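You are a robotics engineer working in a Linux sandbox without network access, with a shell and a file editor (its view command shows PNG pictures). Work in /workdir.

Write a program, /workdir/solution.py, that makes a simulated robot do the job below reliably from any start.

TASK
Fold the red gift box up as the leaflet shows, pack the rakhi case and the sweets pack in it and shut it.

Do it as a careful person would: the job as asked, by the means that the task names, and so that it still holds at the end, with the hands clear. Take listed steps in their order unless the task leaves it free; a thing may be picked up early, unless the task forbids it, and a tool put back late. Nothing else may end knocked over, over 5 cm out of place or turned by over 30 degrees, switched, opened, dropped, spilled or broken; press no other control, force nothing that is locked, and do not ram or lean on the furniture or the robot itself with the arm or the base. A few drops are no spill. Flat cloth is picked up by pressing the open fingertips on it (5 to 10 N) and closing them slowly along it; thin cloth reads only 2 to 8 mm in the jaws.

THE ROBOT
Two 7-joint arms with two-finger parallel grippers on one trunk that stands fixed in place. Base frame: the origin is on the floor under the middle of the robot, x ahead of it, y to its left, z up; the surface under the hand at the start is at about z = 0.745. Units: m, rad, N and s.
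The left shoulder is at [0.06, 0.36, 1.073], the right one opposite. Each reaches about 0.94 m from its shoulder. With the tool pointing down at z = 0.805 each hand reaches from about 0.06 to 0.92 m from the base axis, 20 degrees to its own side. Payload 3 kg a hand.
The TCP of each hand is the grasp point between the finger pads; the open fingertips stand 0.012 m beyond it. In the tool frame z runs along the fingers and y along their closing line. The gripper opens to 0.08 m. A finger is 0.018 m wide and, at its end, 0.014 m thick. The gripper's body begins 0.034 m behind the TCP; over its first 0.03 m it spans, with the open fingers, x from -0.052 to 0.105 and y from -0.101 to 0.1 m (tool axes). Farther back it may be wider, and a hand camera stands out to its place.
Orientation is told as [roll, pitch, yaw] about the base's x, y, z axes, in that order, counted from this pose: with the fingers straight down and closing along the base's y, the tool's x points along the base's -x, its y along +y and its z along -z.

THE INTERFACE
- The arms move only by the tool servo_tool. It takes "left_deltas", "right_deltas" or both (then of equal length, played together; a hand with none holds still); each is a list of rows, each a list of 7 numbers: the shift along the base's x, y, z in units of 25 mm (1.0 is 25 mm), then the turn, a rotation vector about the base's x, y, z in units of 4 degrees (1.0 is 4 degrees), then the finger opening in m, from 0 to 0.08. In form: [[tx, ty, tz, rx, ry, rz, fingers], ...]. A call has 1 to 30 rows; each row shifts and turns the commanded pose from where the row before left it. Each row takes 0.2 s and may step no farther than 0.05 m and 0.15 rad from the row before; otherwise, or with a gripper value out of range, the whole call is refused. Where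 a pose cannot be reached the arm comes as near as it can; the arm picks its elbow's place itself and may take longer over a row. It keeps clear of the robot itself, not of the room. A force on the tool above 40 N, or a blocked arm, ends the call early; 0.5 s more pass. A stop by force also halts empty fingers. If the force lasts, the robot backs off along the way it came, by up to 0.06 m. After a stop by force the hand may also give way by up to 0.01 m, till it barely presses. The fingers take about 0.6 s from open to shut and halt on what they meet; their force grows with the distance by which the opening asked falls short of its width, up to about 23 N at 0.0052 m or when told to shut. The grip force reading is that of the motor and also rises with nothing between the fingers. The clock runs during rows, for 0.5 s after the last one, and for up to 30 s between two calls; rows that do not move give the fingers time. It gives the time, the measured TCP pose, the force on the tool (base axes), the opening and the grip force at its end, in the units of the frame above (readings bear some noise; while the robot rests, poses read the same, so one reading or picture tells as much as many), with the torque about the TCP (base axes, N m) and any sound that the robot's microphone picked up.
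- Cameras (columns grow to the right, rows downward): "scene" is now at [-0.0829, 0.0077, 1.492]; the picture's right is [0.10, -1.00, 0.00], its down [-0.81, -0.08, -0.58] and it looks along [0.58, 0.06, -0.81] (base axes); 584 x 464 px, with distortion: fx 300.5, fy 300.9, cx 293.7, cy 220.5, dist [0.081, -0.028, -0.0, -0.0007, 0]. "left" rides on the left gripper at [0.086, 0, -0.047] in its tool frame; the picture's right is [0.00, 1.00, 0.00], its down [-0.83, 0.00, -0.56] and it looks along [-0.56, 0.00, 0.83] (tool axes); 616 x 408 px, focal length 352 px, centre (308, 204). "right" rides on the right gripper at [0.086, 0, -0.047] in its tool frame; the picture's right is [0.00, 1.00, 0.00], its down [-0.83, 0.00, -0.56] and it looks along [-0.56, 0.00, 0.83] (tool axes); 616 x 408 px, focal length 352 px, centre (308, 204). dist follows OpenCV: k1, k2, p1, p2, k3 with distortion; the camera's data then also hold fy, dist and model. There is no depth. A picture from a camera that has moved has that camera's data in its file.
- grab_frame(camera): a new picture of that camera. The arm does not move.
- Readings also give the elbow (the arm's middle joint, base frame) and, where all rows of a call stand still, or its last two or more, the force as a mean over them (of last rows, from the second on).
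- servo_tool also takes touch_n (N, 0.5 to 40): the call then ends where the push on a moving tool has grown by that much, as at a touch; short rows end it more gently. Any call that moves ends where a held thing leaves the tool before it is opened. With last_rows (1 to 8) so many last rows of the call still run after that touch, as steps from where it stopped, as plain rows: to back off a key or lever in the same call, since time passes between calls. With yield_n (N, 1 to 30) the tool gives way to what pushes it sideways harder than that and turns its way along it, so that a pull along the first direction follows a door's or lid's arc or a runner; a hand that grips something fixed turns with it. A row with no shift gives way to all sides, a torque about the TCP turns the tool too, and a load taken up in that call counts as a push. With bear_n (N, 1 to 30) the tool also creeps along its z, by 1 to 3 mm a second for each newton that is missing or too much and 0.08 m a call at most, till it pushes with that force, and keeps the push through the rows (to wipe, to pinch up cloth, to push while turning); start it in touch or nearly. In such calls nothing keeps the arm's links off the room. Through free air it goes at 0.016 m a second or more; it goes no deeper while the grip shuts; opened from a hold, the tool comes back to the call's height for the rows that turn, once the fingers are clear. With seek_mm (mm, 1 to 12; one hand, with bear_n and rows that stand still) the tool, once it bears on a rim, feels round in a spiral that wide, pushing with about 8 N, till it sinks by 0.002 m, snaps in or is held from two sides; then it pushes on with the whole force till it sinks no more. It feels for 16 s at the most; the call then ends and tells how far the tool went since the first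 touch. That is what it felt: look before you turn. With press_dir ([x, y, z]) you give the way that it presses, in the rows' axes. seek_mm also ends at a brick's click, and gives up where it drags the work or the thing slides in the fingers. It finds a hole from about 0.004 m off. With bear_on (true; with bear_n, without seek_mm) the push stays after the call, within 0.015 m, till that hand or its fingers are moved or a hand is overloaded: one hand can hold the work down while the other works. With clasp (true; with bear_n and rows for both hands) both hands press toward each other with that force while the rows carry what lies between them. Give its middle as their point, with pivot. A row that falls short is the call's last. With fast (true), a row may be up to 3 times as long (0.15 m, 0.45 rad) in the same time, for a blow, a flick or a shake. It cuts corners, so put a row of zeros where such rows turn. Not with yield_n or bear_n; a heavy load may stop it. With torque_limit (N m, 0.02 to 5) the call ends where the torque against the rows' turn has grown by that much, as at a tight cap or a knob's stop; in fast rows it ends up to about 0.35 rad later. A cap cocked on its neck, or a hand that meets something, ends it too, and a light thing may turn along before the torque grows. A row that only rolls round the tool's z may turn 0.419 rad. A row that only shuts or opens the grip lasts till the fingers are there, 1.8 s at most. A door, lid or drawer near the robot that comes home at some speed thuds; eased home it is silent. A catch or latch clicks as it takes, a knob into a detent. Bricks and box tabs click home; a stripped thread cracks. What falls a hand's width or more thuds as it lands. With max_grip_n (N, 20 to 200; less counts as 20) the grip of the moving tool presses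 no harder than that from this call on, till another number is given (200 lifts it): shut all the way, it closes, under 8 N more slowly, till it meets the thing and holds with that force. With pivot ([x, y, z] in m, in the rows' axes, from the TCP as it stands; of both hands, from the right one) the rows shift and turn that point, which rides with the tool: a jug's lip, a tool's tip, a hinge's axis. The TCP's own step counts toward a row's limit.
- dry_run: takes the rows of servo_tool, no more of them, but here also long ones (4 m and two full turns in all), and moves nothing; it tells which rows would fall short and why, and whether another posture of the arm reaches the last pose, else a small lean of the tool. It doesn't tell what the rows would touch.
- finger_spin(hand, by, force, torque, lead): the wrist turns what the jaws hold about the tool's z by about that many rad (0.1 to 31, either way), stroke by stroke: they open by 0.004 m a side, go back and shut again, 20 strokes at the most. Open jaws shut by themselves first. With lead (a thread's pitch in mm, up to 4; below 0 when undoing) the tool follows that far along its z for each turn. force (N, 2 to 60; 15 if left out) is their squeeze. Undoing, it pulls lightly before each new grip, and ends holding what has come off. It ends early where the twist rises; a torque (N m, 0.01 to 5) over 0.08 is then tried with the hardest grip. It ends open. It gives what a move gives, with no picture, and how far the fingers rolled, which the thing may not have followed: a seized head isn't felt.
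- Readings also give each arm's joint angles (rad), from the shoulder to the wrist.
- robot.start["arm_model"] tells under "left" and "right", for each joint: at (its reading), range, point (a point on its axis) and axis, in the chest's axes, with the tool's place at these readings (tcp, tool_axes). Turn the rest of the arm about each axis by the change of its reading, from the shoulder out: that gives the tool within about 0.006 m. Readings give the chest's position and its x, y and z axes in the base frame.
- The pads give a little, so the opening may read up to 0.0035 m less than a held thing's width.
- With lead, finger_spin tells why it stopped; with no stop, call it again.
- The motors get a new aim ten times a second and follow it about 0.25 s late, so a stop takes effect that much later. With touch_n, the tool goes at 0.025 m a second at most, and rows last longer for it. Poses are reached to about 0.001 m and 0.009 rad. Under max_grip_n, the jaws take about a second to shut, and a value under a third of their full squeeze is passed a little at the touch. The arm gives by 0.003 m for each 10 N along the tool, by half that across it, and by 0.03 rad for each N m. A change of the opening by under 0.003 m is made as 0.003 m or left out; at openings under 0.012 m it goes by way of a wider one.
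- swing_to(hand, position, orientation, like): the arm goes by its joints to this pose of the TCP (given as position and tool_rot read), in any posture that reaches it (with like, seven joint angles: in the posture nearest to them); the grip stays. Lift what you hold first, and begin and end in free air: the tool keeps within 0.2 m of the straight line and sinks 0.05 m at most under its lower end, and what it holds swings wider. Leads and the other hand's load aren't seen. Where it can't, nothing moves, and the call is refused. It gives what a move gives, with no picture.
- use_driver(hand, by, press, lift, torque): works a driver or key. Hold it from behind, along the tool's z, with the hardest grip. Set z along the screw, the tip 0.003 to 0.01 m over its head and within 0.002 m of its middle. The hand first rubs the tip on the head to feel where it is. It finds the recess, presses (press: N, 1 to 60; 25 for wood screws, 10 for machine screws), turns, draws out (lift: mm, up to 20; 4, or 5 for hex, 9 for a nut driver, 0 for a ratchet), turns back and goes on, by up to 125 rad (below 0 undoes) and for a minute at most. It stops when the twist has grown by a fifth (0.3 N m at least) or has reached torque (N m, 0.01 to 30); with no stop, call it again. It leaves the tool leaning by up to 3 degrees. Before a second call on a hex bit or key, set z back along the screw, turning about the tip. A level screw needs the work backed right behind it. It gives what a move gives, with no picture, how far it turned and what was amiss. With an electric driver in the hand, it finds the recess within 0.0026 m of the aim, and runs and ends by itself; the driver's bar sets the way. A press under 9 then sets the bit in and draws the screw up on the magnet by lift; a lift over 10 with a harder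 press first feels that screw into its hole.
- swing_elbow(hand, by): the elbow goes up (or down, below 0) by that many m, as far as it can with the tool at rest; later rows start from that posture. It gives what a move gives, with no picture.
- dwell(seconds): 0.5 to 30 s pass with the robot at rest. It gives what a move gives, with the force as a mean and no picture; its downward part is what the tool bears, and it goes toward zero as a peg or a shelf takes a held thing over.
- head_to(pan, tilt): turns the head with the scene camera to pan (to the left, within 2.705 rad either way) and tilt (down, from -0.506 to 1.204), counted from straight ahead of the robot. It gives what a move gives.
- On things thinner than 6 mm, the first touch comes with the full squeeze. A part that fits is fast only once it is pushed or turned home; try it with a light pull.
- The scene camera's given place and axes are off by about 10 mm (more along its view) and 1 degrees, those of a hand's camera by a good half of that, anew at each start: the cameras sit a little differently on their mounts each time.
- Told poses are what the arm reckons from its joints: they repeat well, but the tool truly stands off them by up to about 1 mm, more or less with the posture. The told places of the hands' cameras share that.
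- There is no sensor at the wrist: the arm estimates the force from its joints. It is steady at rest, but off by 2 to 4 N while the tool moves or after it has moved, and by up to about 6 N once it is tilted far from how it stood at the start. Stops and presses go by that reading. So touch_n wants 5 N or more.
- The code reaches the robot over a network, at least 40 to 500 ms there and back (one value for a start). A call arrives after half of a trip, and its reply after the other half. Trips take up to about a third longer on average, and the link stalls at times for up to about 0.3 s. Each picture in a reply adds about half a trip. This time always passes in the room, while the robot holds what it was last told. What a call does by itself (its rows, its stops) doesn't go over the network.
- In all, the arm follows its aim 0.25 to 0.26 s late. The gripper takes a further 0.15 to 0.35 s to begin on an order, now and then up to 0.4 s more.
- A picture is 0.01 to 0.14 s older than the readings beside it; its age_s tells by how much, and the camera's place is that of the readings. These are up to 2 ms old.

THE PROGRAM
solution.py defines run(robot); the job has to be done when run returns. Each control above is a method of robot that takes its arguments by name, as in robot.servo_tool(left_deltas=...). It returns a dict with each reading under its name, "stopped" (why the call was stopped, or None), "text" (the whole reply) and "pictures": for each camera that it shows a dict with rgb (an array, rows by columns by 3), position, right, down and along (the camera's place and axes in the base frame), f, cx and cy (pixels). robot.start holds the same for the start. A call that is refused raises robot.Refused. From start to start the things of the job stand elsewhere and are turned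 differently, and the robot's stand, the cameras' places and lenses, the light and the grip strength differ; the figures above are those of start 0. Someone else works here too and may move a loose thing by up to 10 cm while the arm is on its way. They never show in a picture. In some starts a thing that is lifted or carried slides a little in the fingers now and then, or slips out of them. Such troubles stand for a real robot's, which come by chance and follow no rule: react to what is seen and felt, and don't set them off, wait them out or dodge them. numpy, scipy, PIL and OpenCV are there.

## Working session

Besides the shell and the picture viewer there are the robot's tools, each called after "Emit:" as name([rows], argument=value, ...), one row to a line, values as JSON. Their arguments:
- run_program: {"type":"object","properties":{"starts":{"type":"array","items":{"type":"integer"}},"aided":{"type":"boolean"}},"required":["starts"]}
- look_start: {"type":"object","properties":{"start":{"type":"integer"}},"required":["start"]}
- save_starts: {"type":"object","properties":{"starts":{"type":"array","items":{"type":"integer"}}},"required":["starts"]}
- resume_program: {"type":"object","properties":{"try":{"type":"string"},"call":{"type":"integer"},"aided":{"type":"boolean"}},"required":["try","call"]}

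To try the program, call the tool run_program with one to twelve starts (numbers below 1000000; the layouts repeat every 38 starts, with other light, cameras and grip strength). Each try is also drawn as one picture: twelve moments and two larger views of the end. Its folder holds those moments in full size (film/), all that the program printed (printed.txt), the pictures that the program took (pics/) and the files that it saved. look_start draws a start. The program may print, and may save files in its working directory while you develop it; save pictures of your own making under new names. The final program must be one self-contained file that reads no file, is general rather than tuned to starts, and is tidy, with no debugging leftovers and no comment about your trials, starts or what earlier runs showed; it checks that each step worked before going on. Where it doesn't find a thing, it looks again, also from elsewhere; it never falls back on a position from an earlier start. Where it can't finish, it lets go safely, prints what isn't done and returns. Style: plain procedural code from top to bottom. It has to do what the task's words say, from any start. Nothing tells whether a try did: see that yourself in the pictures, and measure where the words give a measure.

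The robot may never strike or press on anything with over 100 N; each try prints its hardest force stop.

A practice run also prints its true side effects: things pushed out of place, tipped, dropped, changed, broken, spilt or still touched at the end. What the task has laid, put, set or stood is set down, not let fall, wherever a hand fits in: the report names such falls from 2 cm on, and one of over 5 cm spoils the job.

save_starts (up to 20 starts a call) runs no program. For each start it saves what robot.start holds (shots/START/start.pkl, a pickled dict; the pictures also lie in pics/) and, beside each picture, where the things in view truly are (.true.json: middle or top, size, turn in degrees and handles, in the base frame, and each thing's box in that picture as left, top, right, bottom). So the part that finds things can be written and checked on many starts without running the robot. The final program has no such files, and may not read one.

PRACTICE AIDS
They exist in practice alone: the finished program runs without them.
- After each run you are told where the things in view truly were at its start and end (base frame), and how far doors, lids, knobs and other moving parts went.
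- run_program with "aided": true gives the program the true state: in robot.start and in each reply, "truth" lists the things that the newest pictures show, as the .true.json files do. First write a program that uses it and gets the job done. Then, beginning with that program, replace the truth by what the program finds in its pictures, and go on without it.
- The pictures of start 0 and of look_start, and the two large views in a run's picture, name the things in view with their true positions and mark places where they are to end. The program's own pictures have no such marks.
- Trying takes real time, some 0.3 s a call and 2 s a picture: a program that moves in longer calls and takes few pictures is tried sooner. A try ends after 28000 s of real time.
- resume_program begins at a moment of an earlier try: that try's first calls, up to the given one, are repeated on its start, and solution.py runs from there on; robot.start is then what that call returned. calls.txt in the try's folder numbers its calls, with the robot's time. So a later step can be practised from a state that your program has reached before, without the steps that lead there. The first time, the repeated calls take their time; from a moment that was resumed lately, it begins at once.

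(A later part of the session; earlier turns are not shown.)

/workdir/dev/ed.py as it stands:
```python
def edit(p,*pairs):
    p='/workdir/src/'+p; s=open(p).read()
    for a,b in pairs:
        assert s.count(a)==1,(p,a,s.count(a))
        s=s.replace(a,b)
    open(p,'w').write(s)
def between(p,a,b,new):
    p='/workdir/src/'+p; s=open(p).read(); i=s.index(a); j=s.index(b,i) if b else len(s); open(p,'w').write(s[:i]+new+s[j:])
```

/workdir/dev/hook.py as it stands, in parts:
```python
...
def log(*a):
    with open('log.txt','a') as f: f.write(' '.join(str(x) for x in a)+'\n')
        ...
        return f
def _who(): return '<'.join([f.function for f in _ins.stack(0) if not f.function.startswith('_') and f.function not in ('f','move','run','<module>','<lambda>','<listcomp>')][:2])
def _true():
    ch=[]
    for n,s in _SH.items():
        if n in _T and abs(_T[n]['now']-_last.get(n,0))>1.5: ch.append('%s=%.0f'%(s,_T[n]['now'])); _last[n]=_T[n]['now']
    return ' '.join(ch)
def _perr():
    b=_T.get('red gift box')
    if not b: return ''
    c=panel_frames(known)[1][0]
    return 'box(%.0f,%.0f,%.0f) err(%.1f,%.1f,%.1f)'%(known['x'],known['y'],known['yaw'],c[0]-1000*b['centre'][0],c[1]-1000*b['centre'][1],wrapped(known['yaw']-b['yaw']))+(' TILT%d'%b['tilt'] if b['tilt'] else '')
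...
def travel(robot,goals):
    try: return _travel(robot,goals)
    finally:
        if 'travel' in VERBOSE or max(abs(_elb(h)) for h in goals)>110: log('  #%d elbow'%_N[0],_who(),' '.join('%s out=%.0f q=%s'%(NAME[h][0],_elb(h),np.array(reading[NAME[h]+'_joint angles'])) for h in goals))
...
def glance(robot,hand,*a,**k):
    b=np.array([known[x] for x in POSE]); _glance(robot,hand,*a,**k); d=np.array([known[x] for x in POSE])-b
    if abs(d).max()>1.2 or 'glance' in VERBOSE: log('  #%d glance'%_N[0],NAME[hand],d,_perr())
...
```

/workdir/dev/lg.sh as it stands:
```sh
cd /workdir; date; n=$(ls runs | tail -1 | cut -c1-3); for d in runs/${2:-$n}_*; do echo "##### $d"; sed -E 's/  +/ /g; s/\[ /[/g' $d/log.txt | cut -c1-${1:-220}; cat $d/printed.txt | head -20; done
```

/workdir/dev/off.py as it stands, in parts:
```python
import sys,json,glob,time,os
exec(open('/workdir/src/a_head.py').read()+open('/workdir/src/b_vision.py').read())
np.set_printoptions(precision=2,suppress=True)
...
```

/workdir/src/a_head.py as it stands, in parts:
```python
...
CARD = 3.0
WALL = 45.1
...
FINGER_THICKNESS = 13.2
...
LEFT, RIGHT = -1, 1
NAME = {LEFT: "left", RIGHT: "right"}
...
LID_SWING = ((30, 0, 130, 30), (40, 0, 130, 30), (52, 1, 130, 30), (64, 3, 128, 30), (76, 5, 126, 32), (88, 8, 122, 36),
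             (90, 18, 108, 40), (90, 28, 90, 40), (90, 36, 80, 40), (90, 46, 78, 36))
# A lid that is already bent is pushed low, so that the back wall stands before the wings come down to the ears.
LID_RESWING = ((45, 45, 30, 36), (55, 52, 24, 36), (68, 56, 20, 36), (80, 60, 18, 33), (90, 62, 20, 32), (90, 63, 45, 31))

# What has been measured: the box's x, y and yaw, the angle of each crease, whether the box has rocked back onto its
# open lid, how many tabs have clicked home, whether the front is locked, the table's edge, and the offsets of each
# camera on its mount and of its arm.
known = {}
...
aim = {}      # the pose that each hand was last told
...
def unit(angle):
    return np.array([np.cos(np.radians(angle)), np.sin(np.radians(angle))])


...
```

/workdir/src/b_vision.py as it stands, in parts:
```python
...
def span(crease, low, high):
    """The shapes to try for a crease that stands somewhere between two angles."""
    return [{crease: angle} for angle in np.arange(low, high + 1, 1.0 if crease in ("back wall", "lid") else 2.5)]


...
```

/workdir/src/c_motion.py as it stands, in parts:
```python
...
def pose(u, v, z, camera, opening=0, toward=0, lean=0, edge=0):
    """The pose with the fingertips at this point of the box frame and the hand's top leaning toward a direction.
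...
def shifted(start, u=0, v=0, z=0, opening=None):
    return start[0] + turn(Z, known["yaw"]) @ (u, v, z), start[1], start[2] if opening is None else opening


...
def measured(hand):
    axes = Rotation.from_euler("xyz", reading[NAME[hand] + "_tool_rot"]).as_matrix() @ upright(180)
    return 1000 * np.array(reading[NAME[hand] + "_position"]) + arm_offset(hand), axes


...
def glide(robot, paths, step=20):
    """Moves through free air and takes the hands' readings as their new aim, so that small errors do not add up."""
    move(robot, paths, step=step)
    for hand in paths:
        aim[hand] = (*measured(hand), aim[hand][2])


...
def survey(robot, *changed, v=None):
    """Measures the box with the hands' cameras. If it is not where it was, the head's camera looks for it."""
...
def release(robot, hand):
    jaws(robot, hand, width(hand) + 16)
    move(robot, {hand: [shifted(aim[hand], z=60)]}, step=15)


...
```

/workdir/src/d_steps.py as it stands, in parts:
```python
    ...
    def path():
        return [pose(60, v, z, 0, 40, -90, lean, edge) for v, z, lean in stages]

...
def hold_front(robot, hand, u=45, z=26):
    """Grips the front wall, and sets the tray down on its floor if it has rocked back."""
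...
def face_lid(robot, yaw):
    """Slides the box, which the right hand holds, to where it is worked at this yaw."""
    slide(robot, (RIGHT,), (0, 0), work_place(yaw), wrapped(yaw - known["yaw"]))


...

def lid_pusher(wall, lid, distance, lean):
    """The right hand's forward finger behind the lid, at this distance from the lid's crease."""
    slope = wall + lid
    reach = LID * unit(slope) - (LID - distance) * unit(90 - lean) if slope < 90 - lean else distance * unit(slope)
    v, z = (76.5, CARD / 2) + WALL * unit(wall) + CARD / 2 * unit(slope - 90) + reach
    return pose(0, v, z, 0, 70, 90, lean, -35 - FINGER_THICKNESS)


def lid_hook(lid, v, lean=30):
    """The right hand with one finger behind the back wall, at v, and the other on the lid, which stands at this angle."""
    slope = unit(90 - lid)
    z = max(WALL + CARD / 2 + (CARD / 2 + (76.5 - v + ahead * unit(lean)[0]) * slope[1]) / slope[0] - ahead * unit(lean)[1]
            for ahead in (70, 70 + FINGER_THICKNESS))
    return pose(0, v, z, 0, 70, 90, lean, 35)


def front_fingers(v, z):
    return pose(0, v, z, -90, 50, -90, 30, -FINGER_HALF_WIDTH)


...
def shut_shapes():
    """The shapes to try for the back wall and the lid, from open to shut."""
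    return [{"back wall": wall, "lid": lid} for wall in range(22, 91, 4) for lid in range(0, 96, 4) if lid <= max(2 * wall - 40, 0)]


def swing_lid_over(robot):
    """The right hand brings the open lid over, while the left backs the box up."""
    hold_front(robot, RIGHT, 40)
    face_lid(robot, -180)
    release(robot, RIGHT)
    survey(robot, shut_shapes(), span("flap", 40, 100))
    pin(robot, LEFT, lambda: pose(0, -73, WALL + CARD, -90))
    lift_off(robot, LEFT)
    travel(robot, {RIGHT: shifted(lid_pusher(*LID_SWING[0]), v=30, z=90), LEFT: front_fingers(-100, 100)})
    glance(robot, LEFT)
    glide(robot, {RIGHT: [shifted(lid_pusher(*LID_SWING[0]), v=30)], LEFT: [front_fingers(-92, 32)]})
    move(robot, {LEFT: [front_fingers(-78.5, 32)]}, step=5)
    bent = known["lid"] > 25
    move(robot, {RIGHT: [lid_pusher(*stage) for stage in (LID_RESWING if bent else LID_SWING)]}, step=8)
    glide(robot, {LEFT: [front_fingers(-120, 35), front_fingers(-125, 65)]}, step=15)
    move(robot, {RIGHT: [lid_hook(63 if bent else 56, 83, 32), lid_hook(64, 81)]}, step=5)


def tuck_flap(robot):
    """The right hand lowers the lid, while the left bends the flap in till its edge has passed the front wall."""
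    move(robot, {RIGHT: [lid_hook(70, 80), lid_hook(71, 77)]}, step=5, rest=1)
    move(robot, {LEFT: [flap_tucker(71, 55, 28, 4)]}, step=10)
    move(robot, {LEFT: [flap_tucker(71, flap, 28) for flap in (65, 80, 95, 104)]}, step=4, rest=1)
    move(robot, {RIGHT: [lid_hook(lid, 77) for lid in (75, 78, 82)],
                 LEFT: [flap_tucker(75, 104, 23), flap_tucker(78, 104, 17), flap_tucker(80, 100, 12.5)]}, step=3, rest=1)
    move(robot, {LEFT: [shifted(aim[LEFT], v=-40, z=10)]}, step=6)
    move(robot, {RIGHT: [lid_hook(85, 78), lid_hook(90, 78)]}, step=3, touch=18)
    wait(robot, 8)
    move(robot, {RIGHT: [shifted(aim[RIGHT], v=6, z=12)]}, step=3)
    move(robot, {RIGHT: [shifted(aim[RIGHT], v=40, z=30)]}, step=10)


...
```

Emit:
resume_program(try="082_start19", call=560, aided=true)

```text
start 19: the program ran to its end; ended at 1552 s after 193 calls; force stops 0; side effects: none; picture: runs/089_start19/film.png
truly, at the start (base frame, m): red gift box middle [0.471, 0.08, 0.746], turned -109.0 degrees; rakhi case middle [0.478, 0.291, 0.754], turned -163.0 degrees; red gift box inside top [0.473, 0.079, 0.748], turned -109.0 degrees; sweets pack middle [0.44, -0.184, 0.754], turned 123.0 degrees; red gift box right back ear middle [0.531, -0.05, 0.746], turned to 0.0 degrees (shut 90.0, open 0.0); red gift box right lid wing middle [0.627, -0.072, 0.746], turned to 0.0 degrees (shut 90.0, open 0.0); red gift box left front ear middle [0.408, 0.211, 0.746], turned to -0.0 degrees (shut 90.0, open 0.0); red gift box right side middle [0.438, -0.019, 0.746], turned to 0.0 degrees (shut 90.0, open 0.0); red gift box left side middle [0.504, 0.178, 0.746], turned to 0.0 degrees (shut 90.0, open 0.0); red gift box back wall middle [0.565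, 0.048, 0.746], turned to -0.0 degrees (shut 90.0, open 0.0); red gift box lid middle [0.654, 0.018, 0.746], turned to 0.0 degrees (shut 90.0, open 0.0); red gift box wall top middle [0.352, 0.12, 0.746], turned to -0.0 degrees (shut 90.0, open 0.0); red gift box front wall middle [0.377, 0.111, 0.746], turned to -0.0 degrees (shut 90.0, open 0.0); red gift box inner wall middle [0.328, 0.128, 0.746], turned to 0.0 degrees (shut 90.0, open 0.0); red gift box lid flap middle [0.739, -0.01, 0.746], turned to 0.0 degrees (shut 90.0, open 0.0); red gift box right front ear middle [0.341, 0.014, 0.746], turned to -0.0 degrees (shut 90.0, open 0.0)
truly, at the end (base frame, m): red gift box middle [0.439, 0.094, 0.746], turned -179.0 degrees; rakhi case middle [0.44, 0.124, 0.757], turned 1.0 degrees; red gift box inside top [0.439, 0.092, 0.748], turned -179.0 degrees; sweets pack middle [0.44, 0.056, 0.757], turned 1.0 degrees; red gift box lid flap middle [0.439, 0.042, 0.92], turned to 79.8 degrees (shut 90.0, open 0.0); red gift box wall top middle [0.438, 0.168, 0.792], turned to 88.4 degrees (shut 90.0, open 0.0); red gift box right lid wing middle [0.362, 0.023, 0.85], turned to 88.4 degrees (shut 90.0, open 0.0); red gift box lid middle [0.44, 0.007, 0.852], turned to 51.7 degrees (shut 90.0, open 0.0); red gift box inner wall middle [0.438, 0.164, 0.77], turned to 90.7 degrees (shut 90.0, open 0.0); red gift box front wall middle [0.438, 0.171, 0.769], turned to 89.3 degrees (shut 90.0, open 0.0); red gift box right side middle [0.357, 0.093, 0.769], turned to 90.6 degrees (shut 90.0, open 0.0); red gift box left lid wing middle [0.517, 0.025, 0.85], turned to 88.6 degrees (shut 90.0, open 0.0); red gift box left side middle [0.52, 0.095, 0.769], turned to 90.4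 degrees (shut 90.0, open 0.0); red gift box right back ear middle [0.384, 0.019, 0.769], turned to 87.5 degrees (shut 90.0, open 0.0); red gift box back wall middle [0.44, 0.004, 0.764], turned to 52.2 degrees (shut 90.0, open 0.0); red gift box left back ear middle [0.495, 0.02, 0.769], turned to 87.3 degrees (shut 90.0, open 0.0)
truly, parts that move: red gift box right back ear turns from 90 (shut) to 0 (open) degrees: 0 at the start, 0 to 92.9 on the way, 87.5 at the end; red gift box right lid wing turns from 90 (shut) to 0 (open) degrees: 0 at the start, 0 to 94.4 on the way, 88.4 at the end; red gift box left front ear turns from 90 (shut) to 0 (open) degrees: -0 at the start, -0 to 90 on the way, 89.6 at the end; red gift box right side turns from 90 (shut) to 0 (open) degrees: 0 at the start, 0 to 90.7 on the way, 90.6 at the end; red gift box left side turns from 90 (shut) to 0 (open) degrees: 0 at the start, 0 to 90.4 on the way, 90.4 at the end; red gift box back wall turns from 90 (shut) to 0 (open) degrees: -0 at the start, -0 to 90.7 on the way, 52.2 at the end; red gift box lid turns from 90 (shut) to 0 (open) degrees: 0 at the start, -0.5 to 85.7 on the way, 51.7 at the end; red gift box wall top turns from 90 (shut) to 0 (open) degrees: -0 at the start, -0 to 89 on the way, 88.4 at the end
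Trouble while exp: a hand could not reach its place.
```

```bash
cd /workdir && bash dev/lg.sh 190 | head -70
```

```text
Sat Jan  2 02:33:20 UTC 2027
##### runs/089_start19
== step 11 _exp t=1166 call=560 LS=89 RS=90 LBE=86 RBE=87 FW=89 WT=83 IW=96 BW=37 LW=93 RW=94 FL=64
#574 t=1194 survey ok=0.90 box(438,60,-180) err(0.2,-0.4,-0.1) WT=89/82 BW=35 LID=3/-0 FL=64/64 1.6s
 #585 swing_lid_over r[-0.6 305.2 59.2] F[1.1 -0.2 2.4] w69.5 l[0.1 -100.6 27.6] F[-0.8 -0.4 -3.4] w49.8 LFE=90 RFE=90 WT=88 IW=91
 #586 swing_lid_over l[0.1 -85.7 28.1] F[-1.7 -0.9 0. ] w49.8 
 #588 swing_lid_over r[0.5 60.8 74.4] F[2.5 2.5 3.4] w69.5 LBE=90 RBE=90 BW=90 LID=44
 #589 swing_lid_over l[-0.9 -132.3 61. ] F[-1.7 -0.1 -3.3] w49.8 
 #590 swing_lid_over r[0.2 51.5 58.3] F[1.7 0.4 2.4] w69.5 LID=62
#598 t=1254 survey ok=0.87 box(438,62,-180) err(0.1,-0.8,-0.1) BW=54/52 LID=49/52 FL=90/52 1.5s
 #600 glance right [1.4 0.7 -0.1] box(439,63,-180) err(1.5,-0.1,-0.2)
#611 t=1278 survey ok=0.90 box(439,60,-180) err(0.3,0.1,-0.6) BW=57/51 LID=42/51 FL=40/52 1.6s
 #623 swing_lid_over r[-0.3 305.5 59.2] F[3.8 -1.1 1.5] w69.9 l[-0.7 -99.9 27.7] F[-1.6 1.3 -1.7] w50.2 LBE=87 RBE=87 BW=51 LID=51 FL=52
 #624 swing_lid_over l[-0.3 -86.4 27.1] F[-0.4 -0.3 -2.7] w50.2 
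 #625 swing_lid_over r[0.1 148.2 35.8] F[0.8 -1.3 0.2] w69.9 
 stage r tip [0.1 148.2 35.8] off [0.1 -0.6 0.7] F [0.8 -1.3 0.2] w69.9 q [0.4 0.4 0.1 2.5 1.6 0.5 -1. ] 
 #627 swing_lid_over r[0.4 135. 33.7] F[0.9 -0.6 1. ] w69.9 BW=54 LID=58
 stage r tip [0.4 135. 33.7] off [0.4 -0.7 0.2] F [0.9 -0.6 1. ] w69.9 q [0.4 0.4 0.1 2.4 1.6 0.5 -1. ] 
 #629 swing_lid_over r[-0.1 122.6 34.3] F[2.4 4. 2.1] w69.9 LBE=90 BW=63 LID=62
 stage r tip [-0.1 122.6 34.3] off [-0.1 0.2 1.9] F [2.4 4. 2.1] w69.9 q [0.4 0.4 0.2 2.4 1.6 0.5 -1. ] 
 #631 swing_lid_over r[-0.6 111.7 36.5] F[3.1 3.3 7.7] w70.3 LBE=102 BW=74 LID=59 LW=91
 stage r tip [-0.6 111.7 36.5] off [-0.5 -0.1 4. ] F [3.1 3.3 7.7] w70.3 q [0.5 0.4 0.2 2.4 1.6 0.4 -0.9] 
 #633 swing_lid_over r[-0.7 100.4 34.9] F[0.8 3.5 4.8] w69.9 LBE=89 RBE=89 BW=84 LID=63
 stage r tip [-0.7 100.4 34.9] off [-0.6 0. 3.1] F [0.8 3.5 4.8] w69.9 q [0.5 0.4 0.2 2.4 1.6 0.4 -0.9] 
 #635 swing_lid_over r[-0.5 81.2 44.9] F[2.1 10.7 2.4] w69.2 LBE=91 RBE=91 BW=91 LID=54 FL=66
 stage r tip [-0.5 81.2 44.9] off [-0.4 2.8 1.4] F [2.1 10.7 2.4] w69.2 q [0.5 0.4 0.2 2.4 1.5 0.3 -0.8] 
 #637 swing_lid_over l[0.1 -132.6 60.5] F[-0.9 0.2 -2.1] w50.2 LBE=89 RBE=89 BW=84 LID=63 FL=63
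 #638 swing_lid_over r[0.1 50.6 60. ] F[2.1 -0. -0.3] w69.9 BW=72 LID=59
 #639 tuck_flap r[-0.2 46.7 57.1] F[2.9 2. 12. ] w70.7 LBE=91 RBE=91 BW=74 RW=92
 #640 tuck_flap l[0.1 -92.4 76.9] F[0. 1.2 -3. ] w50.2 
 #641 tuck_flap l[-1.3 -75. 64.9] F[0.2 -11.6 9.4] w50.2 LBE=88 RBE=89 BW=75 FL=121
 #642 tuck_flap r[-0.9 45.1 51.7] F[7.4 5. 26.7] w71.4 l[-0.4 -75.8 54.3] F[-2.2 -6.1 -1.6] w50.2 FL=154
 #643 tuck_flap l[0.3 -113.5 63.9] F[-0.1 2.1 -2.3] w50.2 LBE=90 RBE=91 BW=78 LID=62 RW=90 FL=82
 #644 tuck_flap r[-1.5 43.9 44.8] F[3. -0.1 29.2] w72.2 BW=80
 #646 tuck_flap r[0.7 53.6 43.3] F[2.6 0.2 0.8] w69.9 RBE=89
 #647 tuck_flap r[0.2 92.9 73.7] F[1.5 0.2 -2.2] w69.9 LBE=87 BW=52 LID=52
#650 t=1349 survey ok=0.29 box(439,65,-180) err(-0.3,-46.0,-0.5) BW=70/52 LID=56/52 FL=90/82 1.5s
#650 t=1349 survey ok=0.13 box(431,73,-175) err(-5.0,-76.1,3.6) BW=61/52 LID=42/52 FL=90/82 0.2s
#650 t=1349 survey ok=0.86 box(439,110,-180) err(-0.4,-0.6,-0.5) BW=53/52 LID=52/52 FL=90/82 1.6s
#664 t=1379 survey ok=0.90 box(441,61,-180) err(0.6,-0.4,-0.5) BW=57/52 LID=45/51 FL=87/82 1.6s
 #675 swing_lid_over r[0.1 305. 58.4] F[0.7 0.4 2.3] w69.9 l[0. -99.5 27.4] F[0.5 0.1 -3.1] w50.2 
 #676 swing_lid_over l[0.1 -86.3 27.7] F[0.1 -0.1 -1.3] w50.2 
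 #677 swing_lid_over r[0.4 147.4 35.8] F[1.8 0.2 1.8] w69.9 
 stage r tip [0.4 147.4 35.8] off [0.4 -1.4 0.7] F [1.8 0.2 1.8] w69.9 q [0.4 0.4 0.1 2.4 1.6 0.5 -1. ] 
 #679 swing_lid_over r[0.1 135. 33.6] F[4. 1.4 2.5] w69.9 BW=55 LID=58
 stage r tip [0.1 135. 33.6] off [0.1 -0.7 0.1] F [4. 1.4 2.5] w69.9 q [0.4 0.4 0.2 2.4 1.6 0.5 -1. ] 
 #681 swing_lid_over r[-0.3 122.6 33.8] F[4.2 4. 4.6] w69.9 BW=62 LID=63
 stage r tip [-0.3 122.6 33.8] off [-0.3 0.2 1.4] F [4.2 4. 4.6] w69.9 q [0.4 0.4 0.2 2.4 1.6 0.5 -1. ] 
 #683 swing_lid_over r[-0.6 112.4 36.5] F[1.7 5.6 5.8] w70.3 LBE=98 RBE=93 BW=72 LID=60
 stage r tip [-0.6 112.4 36.5] off [-0.5 0.6 4. ] F [1.7 5.6 5.8] w70.3 q [0.5 0.4 0.2 2.4 1.6 0.4 -0.9] 
 #685 swing_lid_over r[-0.4 99.8 33.9] F[2.5 3.3 4.5] w69.9 LBE=89 RBE=89 BW=84 LID=67
 stage r tip [-0.4 99.8 33.9] off [-0.4 -0.5 2. ] F [2.5 3.3 4.5] w69.9 q [0.5 0.4 0.2 2.4 1.6 0.4 -0.9] 
 #687 swing_lid_over r[0.2 77.5 44.1] F[2.8 0.2 1.2] w69.9 BW=88 LID=65
 stage r tip [0.2 77.5 44.1] off [0.2 -0.9 0.6] F [2.8 0.2 1.2] w69.9 q [0.5 0.4 0.2 2.3 1.5 0.3 -0.7] 
 #689 swing_lid_over l[0.2 -133.2 60.1] F[-0.5 2.6 -1.9] w50.2 
 #690 swing_lid_over r[-0. 50.4 59.8] F[2.2 0.3 0.4] w69.9 BW=80 LID=63
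 #691 tuck_flap r[-0.2 46.3 52.4] F[2.4 0.8 3.8] w69.9 BW=83 LID=67 LW=89
 #692 tuck_flap l[0.2 -92.4 76.8] F[-1.3 -1.2 -2.4] w50.2 FL=86
 #693 tuck_flap l[0.7 -71.2 61.1] F[-2.2 -1.2 -2.7] w50.2 FL=116
 #694 tuck_flap r[-0.7 45. 44.4] F[2. -0.7 12.6] w71.1 l[0.8 -73.9 53.6] F[-0.4 -0.3 -3.1] w50.2 LID=74 FL=129
 #695 tuck_flap l[0.9 -114. 64.4] F[-0.9 1.7 -1.4] w50.2 BW=86 LID=79 FL=82
 #696 tuck_flap r[-0.2 46.3 38.6] F[4.5 -0.6 18.2] w71.1 
 #698 tuck_flap r[-0.4 53.4 43.7] F[0.5 0.6 0.7] w69.9 LID=73 FL=78
 #699 tuck_flap r[0.1 93.3 73.5] F[1.3 -0.4 -0.8] w69.9 BW=59 LID=56
#702 t=1448 survey ok=0.46 box(441,64,-179) err(0.2,-21.0,-0.1) BW=86/52 LID=17/52 FL=90/78 1.6s
#702 t=1448 survey ok=0.14 box(441,76,-179) err(1.0,-51.2,0.3) BW=65/52 LID=45/52 FL=90/78 0.2s
#702 t=1448 survey ok=0.88 box(441,84,-179) err(-0.1,-0.7,-0.2) BW=54/52 LID=50/52 FL=90/78 1.6s
#714 t=1474 survey ok=0.87 box(439,61,-180) err(0.3,-0.2,0.3) BW=57/51 LID=45/51 FL=81/78 1.7s
 #725 swing_lid_over r[-0.1 305.4 58.1] F[0.7 -0.4 3.1] w69.9 l[0.4 -99.6 27.6] F[-0.4 -0.4 -2.4] w50.2 LBE=87 RBE=87 BW=51 LID=51
 #726 swing_lid_over l[-0.5 -86.6 27. ] F[-1.4 0.5 -1.5] w50.2 
```

```bash
cd /workdir && cat > /tmp/e.py <<'E'
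import sys; sys.path.insert(0,'dev')
from ed import *
between('a_head.py','LID_RESWING =','\n\n# What has','''LID_RESWING = ((45, 45, 32, 40), (55, 52, 26, 40), (68, 55, 22, 40), (84, 56, 24, 40))''')
edit('d_steps.py',('''    bent = known["lid"] > 25
    move(robot, {RIGHT: [lid_pusher(*stage) for stage in (LID_RESWING if bent else LID_SWING)]}, step=8)
    glide(robot, {LEFT: [front_fingers(-120, 35), front_fingers(-125, 65)]}, step=15)
    move(robot, {RIGHT: [lid_hook(63 if bent else 56, 83, 32), lid_hook(64, 81)]}, step=5)
''','''    if known["lid"] < 25:
        swing = [lid_pusher(*stage, 70) for stage in LID_SWING]
        hook = [lid_hook(56, 83, 32), lid_hook(64, 81), lid_hook(70, 80)]
    else:
        swing = [lid_pusher(*stage, 20) for stage in LID_RESWING]
        hook = [lid_hook(*stage) for stage in np.linspace((66, 79, 42, 20), (71, 78, 30, 70), 11)]
    move(robot, {RIGHT: swing}, step=8)
    glide(robot, {LEFT: [front_fingers(-120, 35), front_fingers(-125, 65)]}, step=15)
    move(robot, {RIGHT: hook}, step=3)
'''),('''def lid_pusher(wall, lid, distance, lean):''','''def lid_pusher(wall, lid, distance, lean, opening=70):'''),
('''0, 70, 90, lean, -35 - FINGER_THICKNESS)''','''0, opening, 90, lean, -opening / 2 - FINGER_THICKNESS)'''),
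('''def lid_hook(lid, v, lean=30):''','''def lid_hook(lid, v, lean=30, opening=70):'''),
('''(70, 70 + FINGER_THICKNESS))
    return pose(0, v, z, 0, 70, 90, lean, 35)''','''(opening, opening + FINGER_THICKNESS))
    return pose(0, v, z, 0, opening, 90, lean, opening / 2)'''),
('''lid_pusher(*stage, 70)''','''lid_pusher(*stage)'''),
('''[lid_hook(70, 80), lid_hook(71, 77)]''','''[lid_hook(71, 77)]'''))
E
python3 /tmp/e.py; cat > dev/x1.py <<'E'
def _exp(robot):
    swing_lid_over(robot)
    tuck_flap(robot)
    known["flap"] = 90
    survey(robot, shut_shapes(), v=0)
_mv=move
def move(robot,paths,**k):
    if list(paths)==[RIGHT] and len(paths[RIGHT])==11 and known['lid']>25:
        for g in (paths[RIGHT][:1],paths[RIGHT][1:4],paths[RIGHT][4:8],paths[RIGHT][8:]):
            _mv(robot,{RIGHT:g},**k); robot.grab_frame(camera='left'); robot.grab_frame(camera='scene'); log(_perr(),_true())
        return False
    return _mv(robot,paths,**k)
E
cat dev/mk.py | head -60; cat runs/089_start19/states.txt | cut -c1-50; sed -n '596,600p' runs/089_start19/calls.txt; head -3 runs/089_start19/calls.txt
```

```text
"""mk.py [first last rundir-prefix] [-v a,b]  -> solution.py with dev hook;  mk.py final -> plain"""
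import sys,glob
a=sys.argv[1:]; V=[]
if '-v' in a: i=a.index('-v'); V=a[i+1].split(','); a=a[:i]
MF=5
if '-f' in a: i=a.index('-f'); MF=int(a[i+1]); a=a[:i]+a[i+2:]
NTH=0
if '-n' in a: i=a.index('-n'); NTH=int(a[i+1]); a=a[:i]+a[i+2:]
XF=None
if '-x' in a: i=a.index('-x'); XF=a[i+1]; a=a[:i]+a[i+2:]
src=''.join(open(f).read() for f in sorted(glob.glob('/workdir/src/?_*.py')))
if a!=['final']:
    first,last=(int(a[0]),int(a[1])) if a else (0,99); res=None
    if first:
        d=glob.glob('/workdir/runs/'+a[2]+'*')[0]; res=[eval(l)[1] for l in open(d+'/states.txt') if eval(l)[0]==first][NTH]; print('resume',d.split('/')[-1],'call',res[3])
    src+=f'\n\nFIRST,LAST,VERBOSE,MAXFAIL={first},{last},{V},{MF}\nRESUME={res!r}\n'+open('/workdir/dev/hook.py').read()
if XF: src+=open('/workdir/dev/'+XF).read()+'\nSTEPS[FIRST]=("exp",_exp,STEPS[FIRST][2])\n'
import symtable,builtins,ast
def _undef(src):
    t=symtable.symtable(src,'s','exec'); top={x.get_name() for x in t.get_symbols() if x.is_assigned() or x.is_imported() or x.is_namespace()}; used=set()
    def w(t):
        for x in t.get_symbols():
            if x.is_referenced() and x.is_global(): used.add(x.get_name())
        for c in t.get_children(): w(c)
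    w(t); used|={x.get_name() for x in t.get_symbols() if x.is_referenced()}
    bad=used-top-set(dir(builtins)); assert not bad,bad
    if a==['final']: print('unused:',top-used)
_undef(src)
import shutil,time; shutil.copytree('/workdir/src','/workdir/dev/bak/'+time.strftime('%d_%H%M%S'),dirs_exist_ok=True)
compile(src,'solution.py','exec'); open('/workdir/solution.py','w').write(src)
(11, ({'floor': 0.0, 'front wall': 88.142550321724
596 1253.8 s servo_tool
597 1254.0 s grab_frame
598 1254.5 s grab_frame
599 1259.9 s servo_tool
600 1260.2 s grab_frame
1 1.2 s head_to
2 4.8 s servo_tool
3 5.1 s grab_frame
```

```bash
cd /workdir && python3 - <<'E'
l=eval(open('runs/089_start19/states.txt').readline())
k=dict(l[1][0]); k.update({'x':438,'y':62,'yaw':-180,'back wall':54,'lid':49,'flap':90})
open('runs/089_start19/states.txt','a').write(repr((11,(k,l[1][1],l[1][2],598)))+'\n')
E
sed -i 's/^def _exp(robot):/def _exp(robot):\n    for h in NAME: aim[h]=(*measured(h),80)/' dev/x1.py; python3 dev/mk.py 11 11 089_start19 -n -1 -x x1.py -f 0 -v shut_lid,tuck_flap,swing_lid_over,_exp
```

```text
resume 089_start19 call 598
```

Emit:
resume_program(try="089_start19", call=598, aided=true)

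```text
start 19: the program ran to its end; ended at 1349 s after 52 calls; force stops 0; side effects: none; picture: runs/090_start19/film.png
truly, at the start (base frame, m): red gift box middle [0.471, 0.08, 0.746], turned -109.0 degrees; rakhi case middle [0.478, 0.291, 0.754], turned -163.0 degrees; red gift box inside top [0.473, 0.079, 0.748], turned -109.0 degrees; sweets pack middle [0.44, -0.184, 0.754], turned 123.0 degrees; red gift box right back ear middle [0.531, -0.05, 0.746], turned to 0.0 degrees (shut 90.0, open 0.0); red gift box right lid wing middle [0.627, -0.072, 0.746], turned to 0.0 degrees (shut 90.0, open 0.0); red gift box left front ear middle [0.408, 0.211, 0.746], turned to -0.0 degrees (shut 90.0, open 0.0); red gift box right side middle [0.438, -0.019, 0.746], turned to 0.0 degrees (shut 90.0, open 0.0); red gift box left side middle [0.504, 0.178, 0.746], turned to 0.0 degrees (shut 90.0, open 0.0); red gift box back wall middle [0.565, 0.048, 0.746], turned to -0.0 degrees (shut 90.0, open 0.0); red gift box lid middle [0.654, 0.018, 0.746], turned to 0.0 degrees (shut 90.0, open 0.0); red gift box wall top middle [0.352, 0.12, 0.746], turned to -0.0 degrees (shut 90.0, open 0.0); red gift box front wall middle [0.377, 0.111, 0.746], turned to -0.0 degrees (shut 90.0, open 0.0); red gift box inner wall middle [0.328, 0.128, 0.746], turned to 0.0 degrees (shut 90.0, open 0.0); red gift box lid flap middle [0.739, -0.01, 0.746], turned to 0.0 degrees (shut 90.0, open 0.0); red gift box right front ear middle [0.341, 0.014, 0.746], turned to -0.0 degrees (shut 90.0, open 0.0)
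truly, at the end (base frame, m): red gift box middle [0.438, 0.098, 0.746], turned -180.0 degrees; rakhi case middle [0.44, 0.128, 0.757], turned 0.0 degrees; red gift box inside top [0.438, 0.096, 0.748], turned -180.0 degrees; sweets pack middle [0.44, 0.059, 0.757], turned 0.0 degrees; red gift box lid flap middle [0.438, 0.044, 0.931], turned to 43.0 degrees (shut 90.0, open 0.0); red gift box lid middle [0.438, 0.011, 0.852], turned to 51.7 degrees (shut 90.0, open 0.0); red gift box right lid wing middle [0.361, 0.028, 0.85], turned to 90.5 degrees (shut 90.0, open 0.0); red gift box left lid wing middle [0.515, 0.028, 0.85], turned to 90.3 degrees (shut 90.0, open 0.0); red gift box wall top middle [0.438, 0.172, 0.792], turned to 88.2 degrees (shut 90.0, open 0.0); red gift box front wall middle [0.438, 0.175, 0.769], turned to 89.4 degrees (shut 90.0, open 0.0); red gift box inner wall middle [0.438, 0.168, 0.77], turned to 90.9 degrees (shut 90.0, open 0.0); red gift box back wall middle [0.438, 0.008, 0.764], turned to 52.2 degrees (shut 90.0, open 0.0); red gift box right back ear middle [0.382, 0.024, 0.769], turned to 87.3 degrees (shut 90.0, open 0.0); red gift box left back ear middle [0.494, 0.024, 0.769], turned to 87.3 degrees (shut 90.0, open 0.0); red gift box right side middle [0.357, 0.098, 0.769], turned to 90.2 degrees (shut 90.0, open 0.0); red gift box left side middle [0.52, 0.098, 0.769], turned to 89.4 degrees (shut 90.0, open 0.0)
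truly, parts that move: red gift box right back ear turns from 90 (shut) to 0 (open) degrees: 0 at the start, 0 to 90.1 on the way, 87.3 at the end; red gift box right lid wing turns from 90 (shut) to 0 (open) degrees: 0 at the start, 0 to 94.4 on the way, 90.5 at the end; red gift box left front ear turns from 90 (shut) to 0 (open) degrees: -0 at the start, -0 to -0 on the way, -0 at the end; red gift box right side turns from 90 (shut) to 0 (open) degrees: 0 at the start, 0 to 90.2 on the way, 90.2 at the end; red gift box left side turns from 90 (shut) to 0 (open) degrees: 0 at the start, 0 to 89.4 on the way, 89.4 at the end; red gift box back wall turns from 90 (shut) to 0 (open) degrees: -0 at the start, -0 to 90.5 on the way, 52.2 at the end; red gift box lid turns from 90 (shut) to 0 (open) degrees: 0 at the start, -0.5 to 85.7 on the way, 51.7 at the end; red gift box wall top turns from 90 (shut) to 0 (open) degrees: -0 at the start, -0 to 88.4 on the way, 88.2 at the end
```

```bash
cd /workdir && bash dev/lg.sh 190 | head -50
```

```text
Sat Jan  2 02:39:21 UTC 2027
##### runs/090_start19
== step 11 _exp t=1254 call=598 LS=89 RS=90 LBE=87 RBE=87 FW=89 WT=88 IW=91 BW=52 LID=52 LW=93 RW=94 FL=52
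#611 t=1276 survey ok=0.89 box(438,60,-180) err(0.3,-0.2,-0.3) BW=57/51 LID=42/51 FL=40/52 1.6s
 #623 swing_lid_over r[0. 305.5 58. ] F[1.9 0.7 0.4] w69.9 l[-0.5 -99.5 27.5] F[-0.7 2.4 -1.4] w50.2 RFE=90
 #624 swing_lid_over l[0.1 -86.1 27.5] F[-1.1 -0.6 -3.1] w50.2 
 #625 swing_lid_over r[0.4 80.1 48.3] F[2.1 2.2 2.6] w19.8 LBE=89 RBE=89 BW=82 LID=62
 #626 swing_lid_over l[0.5 -132.4 60.8] F[-1.9 1.6 -2. ] w50.2 
 #627 swing_lid_over r[0.7 70.6 47.3] F[1.5 2.7 1.4] w19.8 BW=85 LID=66
box(437,59,-180) err(0.2,-6.5,-0.1) 
 #630 swing_lid_over r[-0.2 63.5 48.2] F[3.1 2.2 0.3] w35.0 BW=81 LID=63
box(437,59,-180) err(0.2,-17.5,-1.1) 
 #633 swing_lid_over r[0.5 54.5 49.5] F[1.5 1.8 0.2] w55.1 
box(437,59,-180) err(0.2,-29.5,-0.1) 
 #636 swing_lid_over r[0.5 46.7 51.4] F[2. 0.1 0.9] w69.9 
box(437,59,-180) err(1.2,-40.5,-0.1) 
 #639 tuck_flap r[0.7 45.8 51.6] F[1.4 0.8 0.8] w69.9 
 #640 tuck_flap l[0.2 -93.1 76.3] F[-1.3 -1.2 -1.6] w50.2 FL=56
 #641 tuck_flap l[-1.1 -74.5 64.2] F[0.1 -11.5 5.3] w50.2 BW=79 LW=92 FL=93
 #642 tuck_flap r[-0.7 45.8 49. ] F[6.6 7.9 23.4] w70.7 l[-1.3 -79. 58.1] F[-0.6 -14.8 6.4] w50.2 RW=93 FL=91
 #643 tuck_flap l[-0.2 -113.7 63.9] F[1.7 1.6 -3.5] w50.2 BW=84 LID=70 RW=90 FL=41
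 #644 tuck_flap r[-1. 44.6 41. ] F[7. 0.9 23.4] w71.4 FL=37
 #646 tuck_flap r[0.6 53. 42.6] F[1.3 -1.4 1.2] w69.9 LID=66 FL=43
 #647 tuck_flap r[0.6 92.9 72.3] F[0.4 -1.5 0.4] w69.9 LBE=87 RBE=87 BW=53 LID=52
#650 t=1348 survey ok=0.42 box(438,67,-180) err(-0.3,-30.9,-0.2) BW=91/52 LID=19/52 FL=90/43 1.7s
#650 t=1348 survey ok=0.12 box(433,57,-177) err(-3.4,-76.3,2.8) BW=58/52 LID=42/52 FL=90/43 0.2s
#650 t=1348 survey ok=0.87 box(438,98,180) err(0.2,-0.2,-0.1) BW=54/52 LID=51/52 FL=90/43 1.7s
== step 12 <lambda> t=1348 call=650 
END t=1348 box(438,98,180) err(0.2,-0.2,-0.1) LS=89 RS=90 RFE=90 LBE=87 RBE=87 FW=89 WT=88 IW=91 BW=52 LID=52 LW=90 RW=90 FL=43 edge 249.0
```

```bash
cd /workdir && cat > dev/x1.py <<'E'
def corner(wall, lean, opening, sink=0):
    v, z = (76.5, CARD / 2) + WALL * unit(wall) + CARD / 2 * unit(90 - lean)
    return pose(0, v, z - sink, 0, opening, 90, lean, (opening + FINGER_THICKNESS) / 2)
def chk(robot):
    robot.grab_frame(camera='left'); robot.grab_frame(camera='scene'); log(_perr(),_true())
def _exp(robot):
    for h in NAME: aim[h]=(*measured(h),80)
    hold_front(robot, RIGHT, 40)
    face_lid(robot, -180)
    release(robot, RIGHT)
    survey(robot, shut_shapes(), span("flap", 40, 100))
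    travel(robot, {RIGHT: shifted(lid_pusher(*LID_SWING[0]), v=30, z=90), LEFT: front_fingers(-100, 100)})
    glance(robot, LEFT)
    glide(robot, {RIGHT: [shifted(lid_pusher(*LID_SWING[0]), v=30)], LEFT: [front_fingers(-92, 32)]})
    move(robot, {LEFT: [front_fingers(-78.5, 32)]}, step=5)
    move(robot, {RIGHT: [corner(wall, 40, 0) for wall in (40, 50, 60, 70, 80, 90)]}, step=8); chk(robot)
    move(robot, {RIGHT: [corner(90, 37, 0, 3)]}, step=8); chk(robot)
    move(robot, {LEFT: [front_fingers(-120, 35), front_fingers(-125, 65)], RIGHT: [corner(90, 30, 0, 4), corner(90, 22, 0, 4)]}, step=10); chk(robot)
    move(robot, {RIGHT: [corner(90, 20, opening, 4) for opening in range(14, 71, 7)]}, step=3); chk(robot)
    global lid_hook
    lid_hook = lambda lid, v: corner(90, 93 - lid - 2, 70, 4)
    tuck_flap(robot)
    known["flap"] = 90
    survey(robot, shut_shapes(), v=0)
E
python3 dev/mk.py 11 11 089_start19 -n -1 -x x1.py -f 0 -v shut_lid,tuck_flap,swing_lid_over,_exp; sed -i "s/not f.function.startswith('_') and/(not f.function.startswith('_') or f.function=='_exp') and/" dev/hook.py;  python3 dev/mk.py 11 11 089_start19 -n -1 -x x1.py -f 0 -v shut_lid,tuck_flap,swing_lid_over,_exp
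```

```text
resume 089_start19 call 598
resume 089_start19 call 598
```

Emit:
resume_program(try="089_start19", call=598, aided=true)

```text
start 19: the program ran to its end; ended at 1336 s after 42 calls; force stops 0; side effects: none; picture: runs/091_start19/film.png
truly, at the start (base frame, m): red gift box middle [0.471, 0.08, 0.746], turned -109.0 degrees; rakhi case middle [0.478, 0.291, 0.754], turned -163.0 degrees; red gift box inside top [0.473, 0.079, 0.748], turned -109.0 degrees; sweets pack middle [0.44, -0.184, 0.754], turned 123.0 degrees; red gift box right back ear middle [0.531, -0.05, 0.746], turned to 0.0 degrees (shut 90.0, open 0.0); red gift box right lid wing middle [0.627, -0.072, 0.746], turned to 0.0 degrees (shut 90.0, open 0.0); red gift box left front ear middle [0.408, 0.211, 0.746], turned to -0.0 degrees (shut 90.0, open 0.0); red gift box right side middle [0.438, -0.019, 0.746], turned to 0.0 degrees (shut 90.0, open 0.0); red gift box left side middle [0.504, 0.178, 0.746], turned to 0.0 degrees (shut 90.0, open 0.0); red gift box back wall middle [0.565, 0.048, 0.746], turned to -0.0 degrees (shut 90.0, open 0.0); red gift box lid middle [0.654, 0.018, 0.746], turned to 0.0 degrees (shut 90.0, open 0.0); red gift box wall top middle [0.352, 0.12, 0.746], turned to -0.0 degrees (shut 90.0, open 0.0); red gift box front wall middle [0.377, 0.111, 0.746], turned to -0.0 degrees (shut 90.0, open 0.0); red gift box inner wall middle [0.328, 0.128, 0.746], turned to 0.0 degrees (shut 90.0, open 0.0); red gift box lid flap middle [0.739, -0.01, 0.746], turned to 0.0 degrees (shut 90.0, open 0.0); red gift box right front ear middle [0.341, 0.014, 0.746], turned to -0.0 degrees (shut 90.0, open 0.0)
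truly, at the end (base frame, m): red gift box wall top middle [0.439, 0.135, 0.792], turned to 87.5 degrees (shut 90.0, open 0.0); red gift box lid flap middle [0.439, 0.127, 0.775], turned to 87.2 degrees (shut 90.0, open 0.0); red gift box front wall middle [0.439, 0.138, 0.769], turned to 89.3 degrees (shut 90.0, open 0.0); red gift box back wall middle [0.44, -0.016, 0.769], turned to 87.1 degrees (shut 90.0, open 0.0); red gift box inner wall middle [0.439, 0.131, 0.77], turned to 91.6 degrees (shut 90.0, open 0.0); red gift box lid middle [0.439, 0.054, 0.792], turned to 92.2 degrees (shut 90.0, open 0.0); red gift box right lid wing middle [0.364, 0.057, 0.775], turned to 94.0 degrees (shut 90.0, open 0.0); red gift box left lid wing middle [0.516, 0.057, 0.775], turned to 92.9 degrees (shut 90.0, open 0.0); red gift box right side middle [0.358, 0.061, 0.769], turned to 90.1 degrees (shut 90.0, open 0.0); red gift box left side middle [0.521, 0.062, 0.769], turned to 89.1 degrees (shut 90.0, open 0.0); orange t-shirt middle [0.671, 0.454, 0.777], its own corners (two of the hem, then the upper outer ends) [[0.592, 0.45, 0.746], [0.664, 0.458, 0.746], [0.72, 0.356, 0.746], [0.616, 0.531, 0.746]], the middle of its top edge [0.755, 0.432, 0.75], 20% lying open
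truly, parts that move: red gift box right back ear turns from 90 (shut) to 0 (open) degrees: 0 at the start, 0 to 90 on the way, 89.4 at the end; red gift box right lid wing turns from 90 (shut) to 0 (open) degrees: 0 at the start, 0 to 94.3 on the way, 94 at the end; red gift box left front ear turns from 90 (shut) to 0 (open) degrees: -0 at the start, -0 to -0 on the way, -0 at the end; red gift box right side turns from 90 (shut) to 0 (open) degrees: 0 at the start, 0 to 90.1 on the way, 90.1 at the end; red gift box left side turns from 90 (shut) to 0 (open) degrees: 0 at the start, 0 to 89.1 on the way, 89.1 at the end; red gift box back wall turns from 90 (shut) to 0 (open) degrees: -0 at the start, -0 to 90.5 on the way, 87.1 at the end; red gift box lid turns from 90 (shut) to 0 (open) degrees: 0 at the start, 0 to 92.2 on the way, 92.2 at the end; red gift box wall top turns from 90 (shut) to 0 (open) degrees: -0 at the start, -0 to 88.5 on the way, 87.5 at the end
```

```bash
cd /workdir && bash dev/lg.sh 190 | head -50
```

```text
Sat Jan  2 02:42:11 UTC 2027
##### runs/091_start19
== step 11 _exp t=1254 call=598 LS=89 RS=90 LBE=87 RBE=87 FW=89 WT=88 IW=91 BW=52 LID=52 LW=93 RW=94 FL=52
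#611 t=1276 survey ok=0.89 box(439,60,-180) err(0.4,-0.6,0.1) BW=57/51 LID=42/51 FL=40/52 1.7s
 #614 _exp r[-0.5 305.2 59.2] F[3.2 -0.6 0.7] w69.9 l[0.5 -99.8 28.4] F[-1. -0.2 -0.9] w49.8 RFE=90
 #615 _exp l[-0.2 -86.6 27.1] F[-1.7 -0.6 -0.7] w49.8 
 #616 _exp r[-0.7 72.3 52.2] F[2.7 2.1 1.6] w0.0 LBE=90 RBE=90 BW=89 LID=56
box(439,61,-180) err(0.1,-0.7,0.1) 
 #619 _exp r[-0.9 71.4 51.7] F[4.1 2.6 8.7] w0.0 
box(439,61,-180) err(0.1,-0.7,0.1) 
 #622 _exp l[-0.4 -132.4 60.3] F[-0.5 1.4 -3.8] w49.8 r[-1.4 69.7 50.5] F[2.5 3.7 9.5] w0.0 LID=69
box(439,61,-180) err(-0.9,-0.7,0.1) 
 #625 _exp r[-1.4 38.2 61.8] F[0.8 2.3 9.5] w69.2 LID=75
box(439,61,-180) err(-0.9,-0.7,0.1) 
 #628 tuck_flap r[-1.3 38.2 61.8] F[0.9 2.3 9.7] w69.2 
 #629 tuck_flap l[-0.1 -92.2 76.4] F[-0.6 -0.9 -0.1] w49.8 
 #630 tuck_flap l[-0.7 -71.5 61. ] F[-0.2 -4.1 -0.9] w49.8 BW=86 LID=81 FL=92
 #631 tuck_flap r[-1.3 36. 53.9] F[3.5 2.4 11.3] w69.5 l[-0.3 -73.6 53.9] F[0.4 -1.3 0.3] w49.8 LID=84
 #632 tuck_flap l[-0.5 -113.3 64.1] F[-0.9 4.3 -0.5] w49.8 
 #633 tuck_flap r[-1.4 34.6 48.2] F[1.8 1.4 12.3] w69.5 BW=88 LID=92 FL=88
 #635 tuck_flap r[-1.2 40.7 57.1] F[1.4 -0. -0.4] w69.5 
 #636 tuck_flap r[-0.4 81.4 86.4] F[1.4 -1.2 -0.2] w69.5 
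#640 t=1336 survey ok=0.82 box(440,62,-180) err(0.5,0.9,-0.1) BW=88/87 LID=89/92 1.7s
== step 12 <lambda> t=1336 call=640 
END t=1336 box(440,62,-180) err(0.5,0.9,-0.1) LS=89 RS=90 RFE=90 LBE=89 RBE=89 FW=89 WT=88 IW=92 BW=87 LID=92 LW=93 RW=94 FL=87 edge 249.0
```

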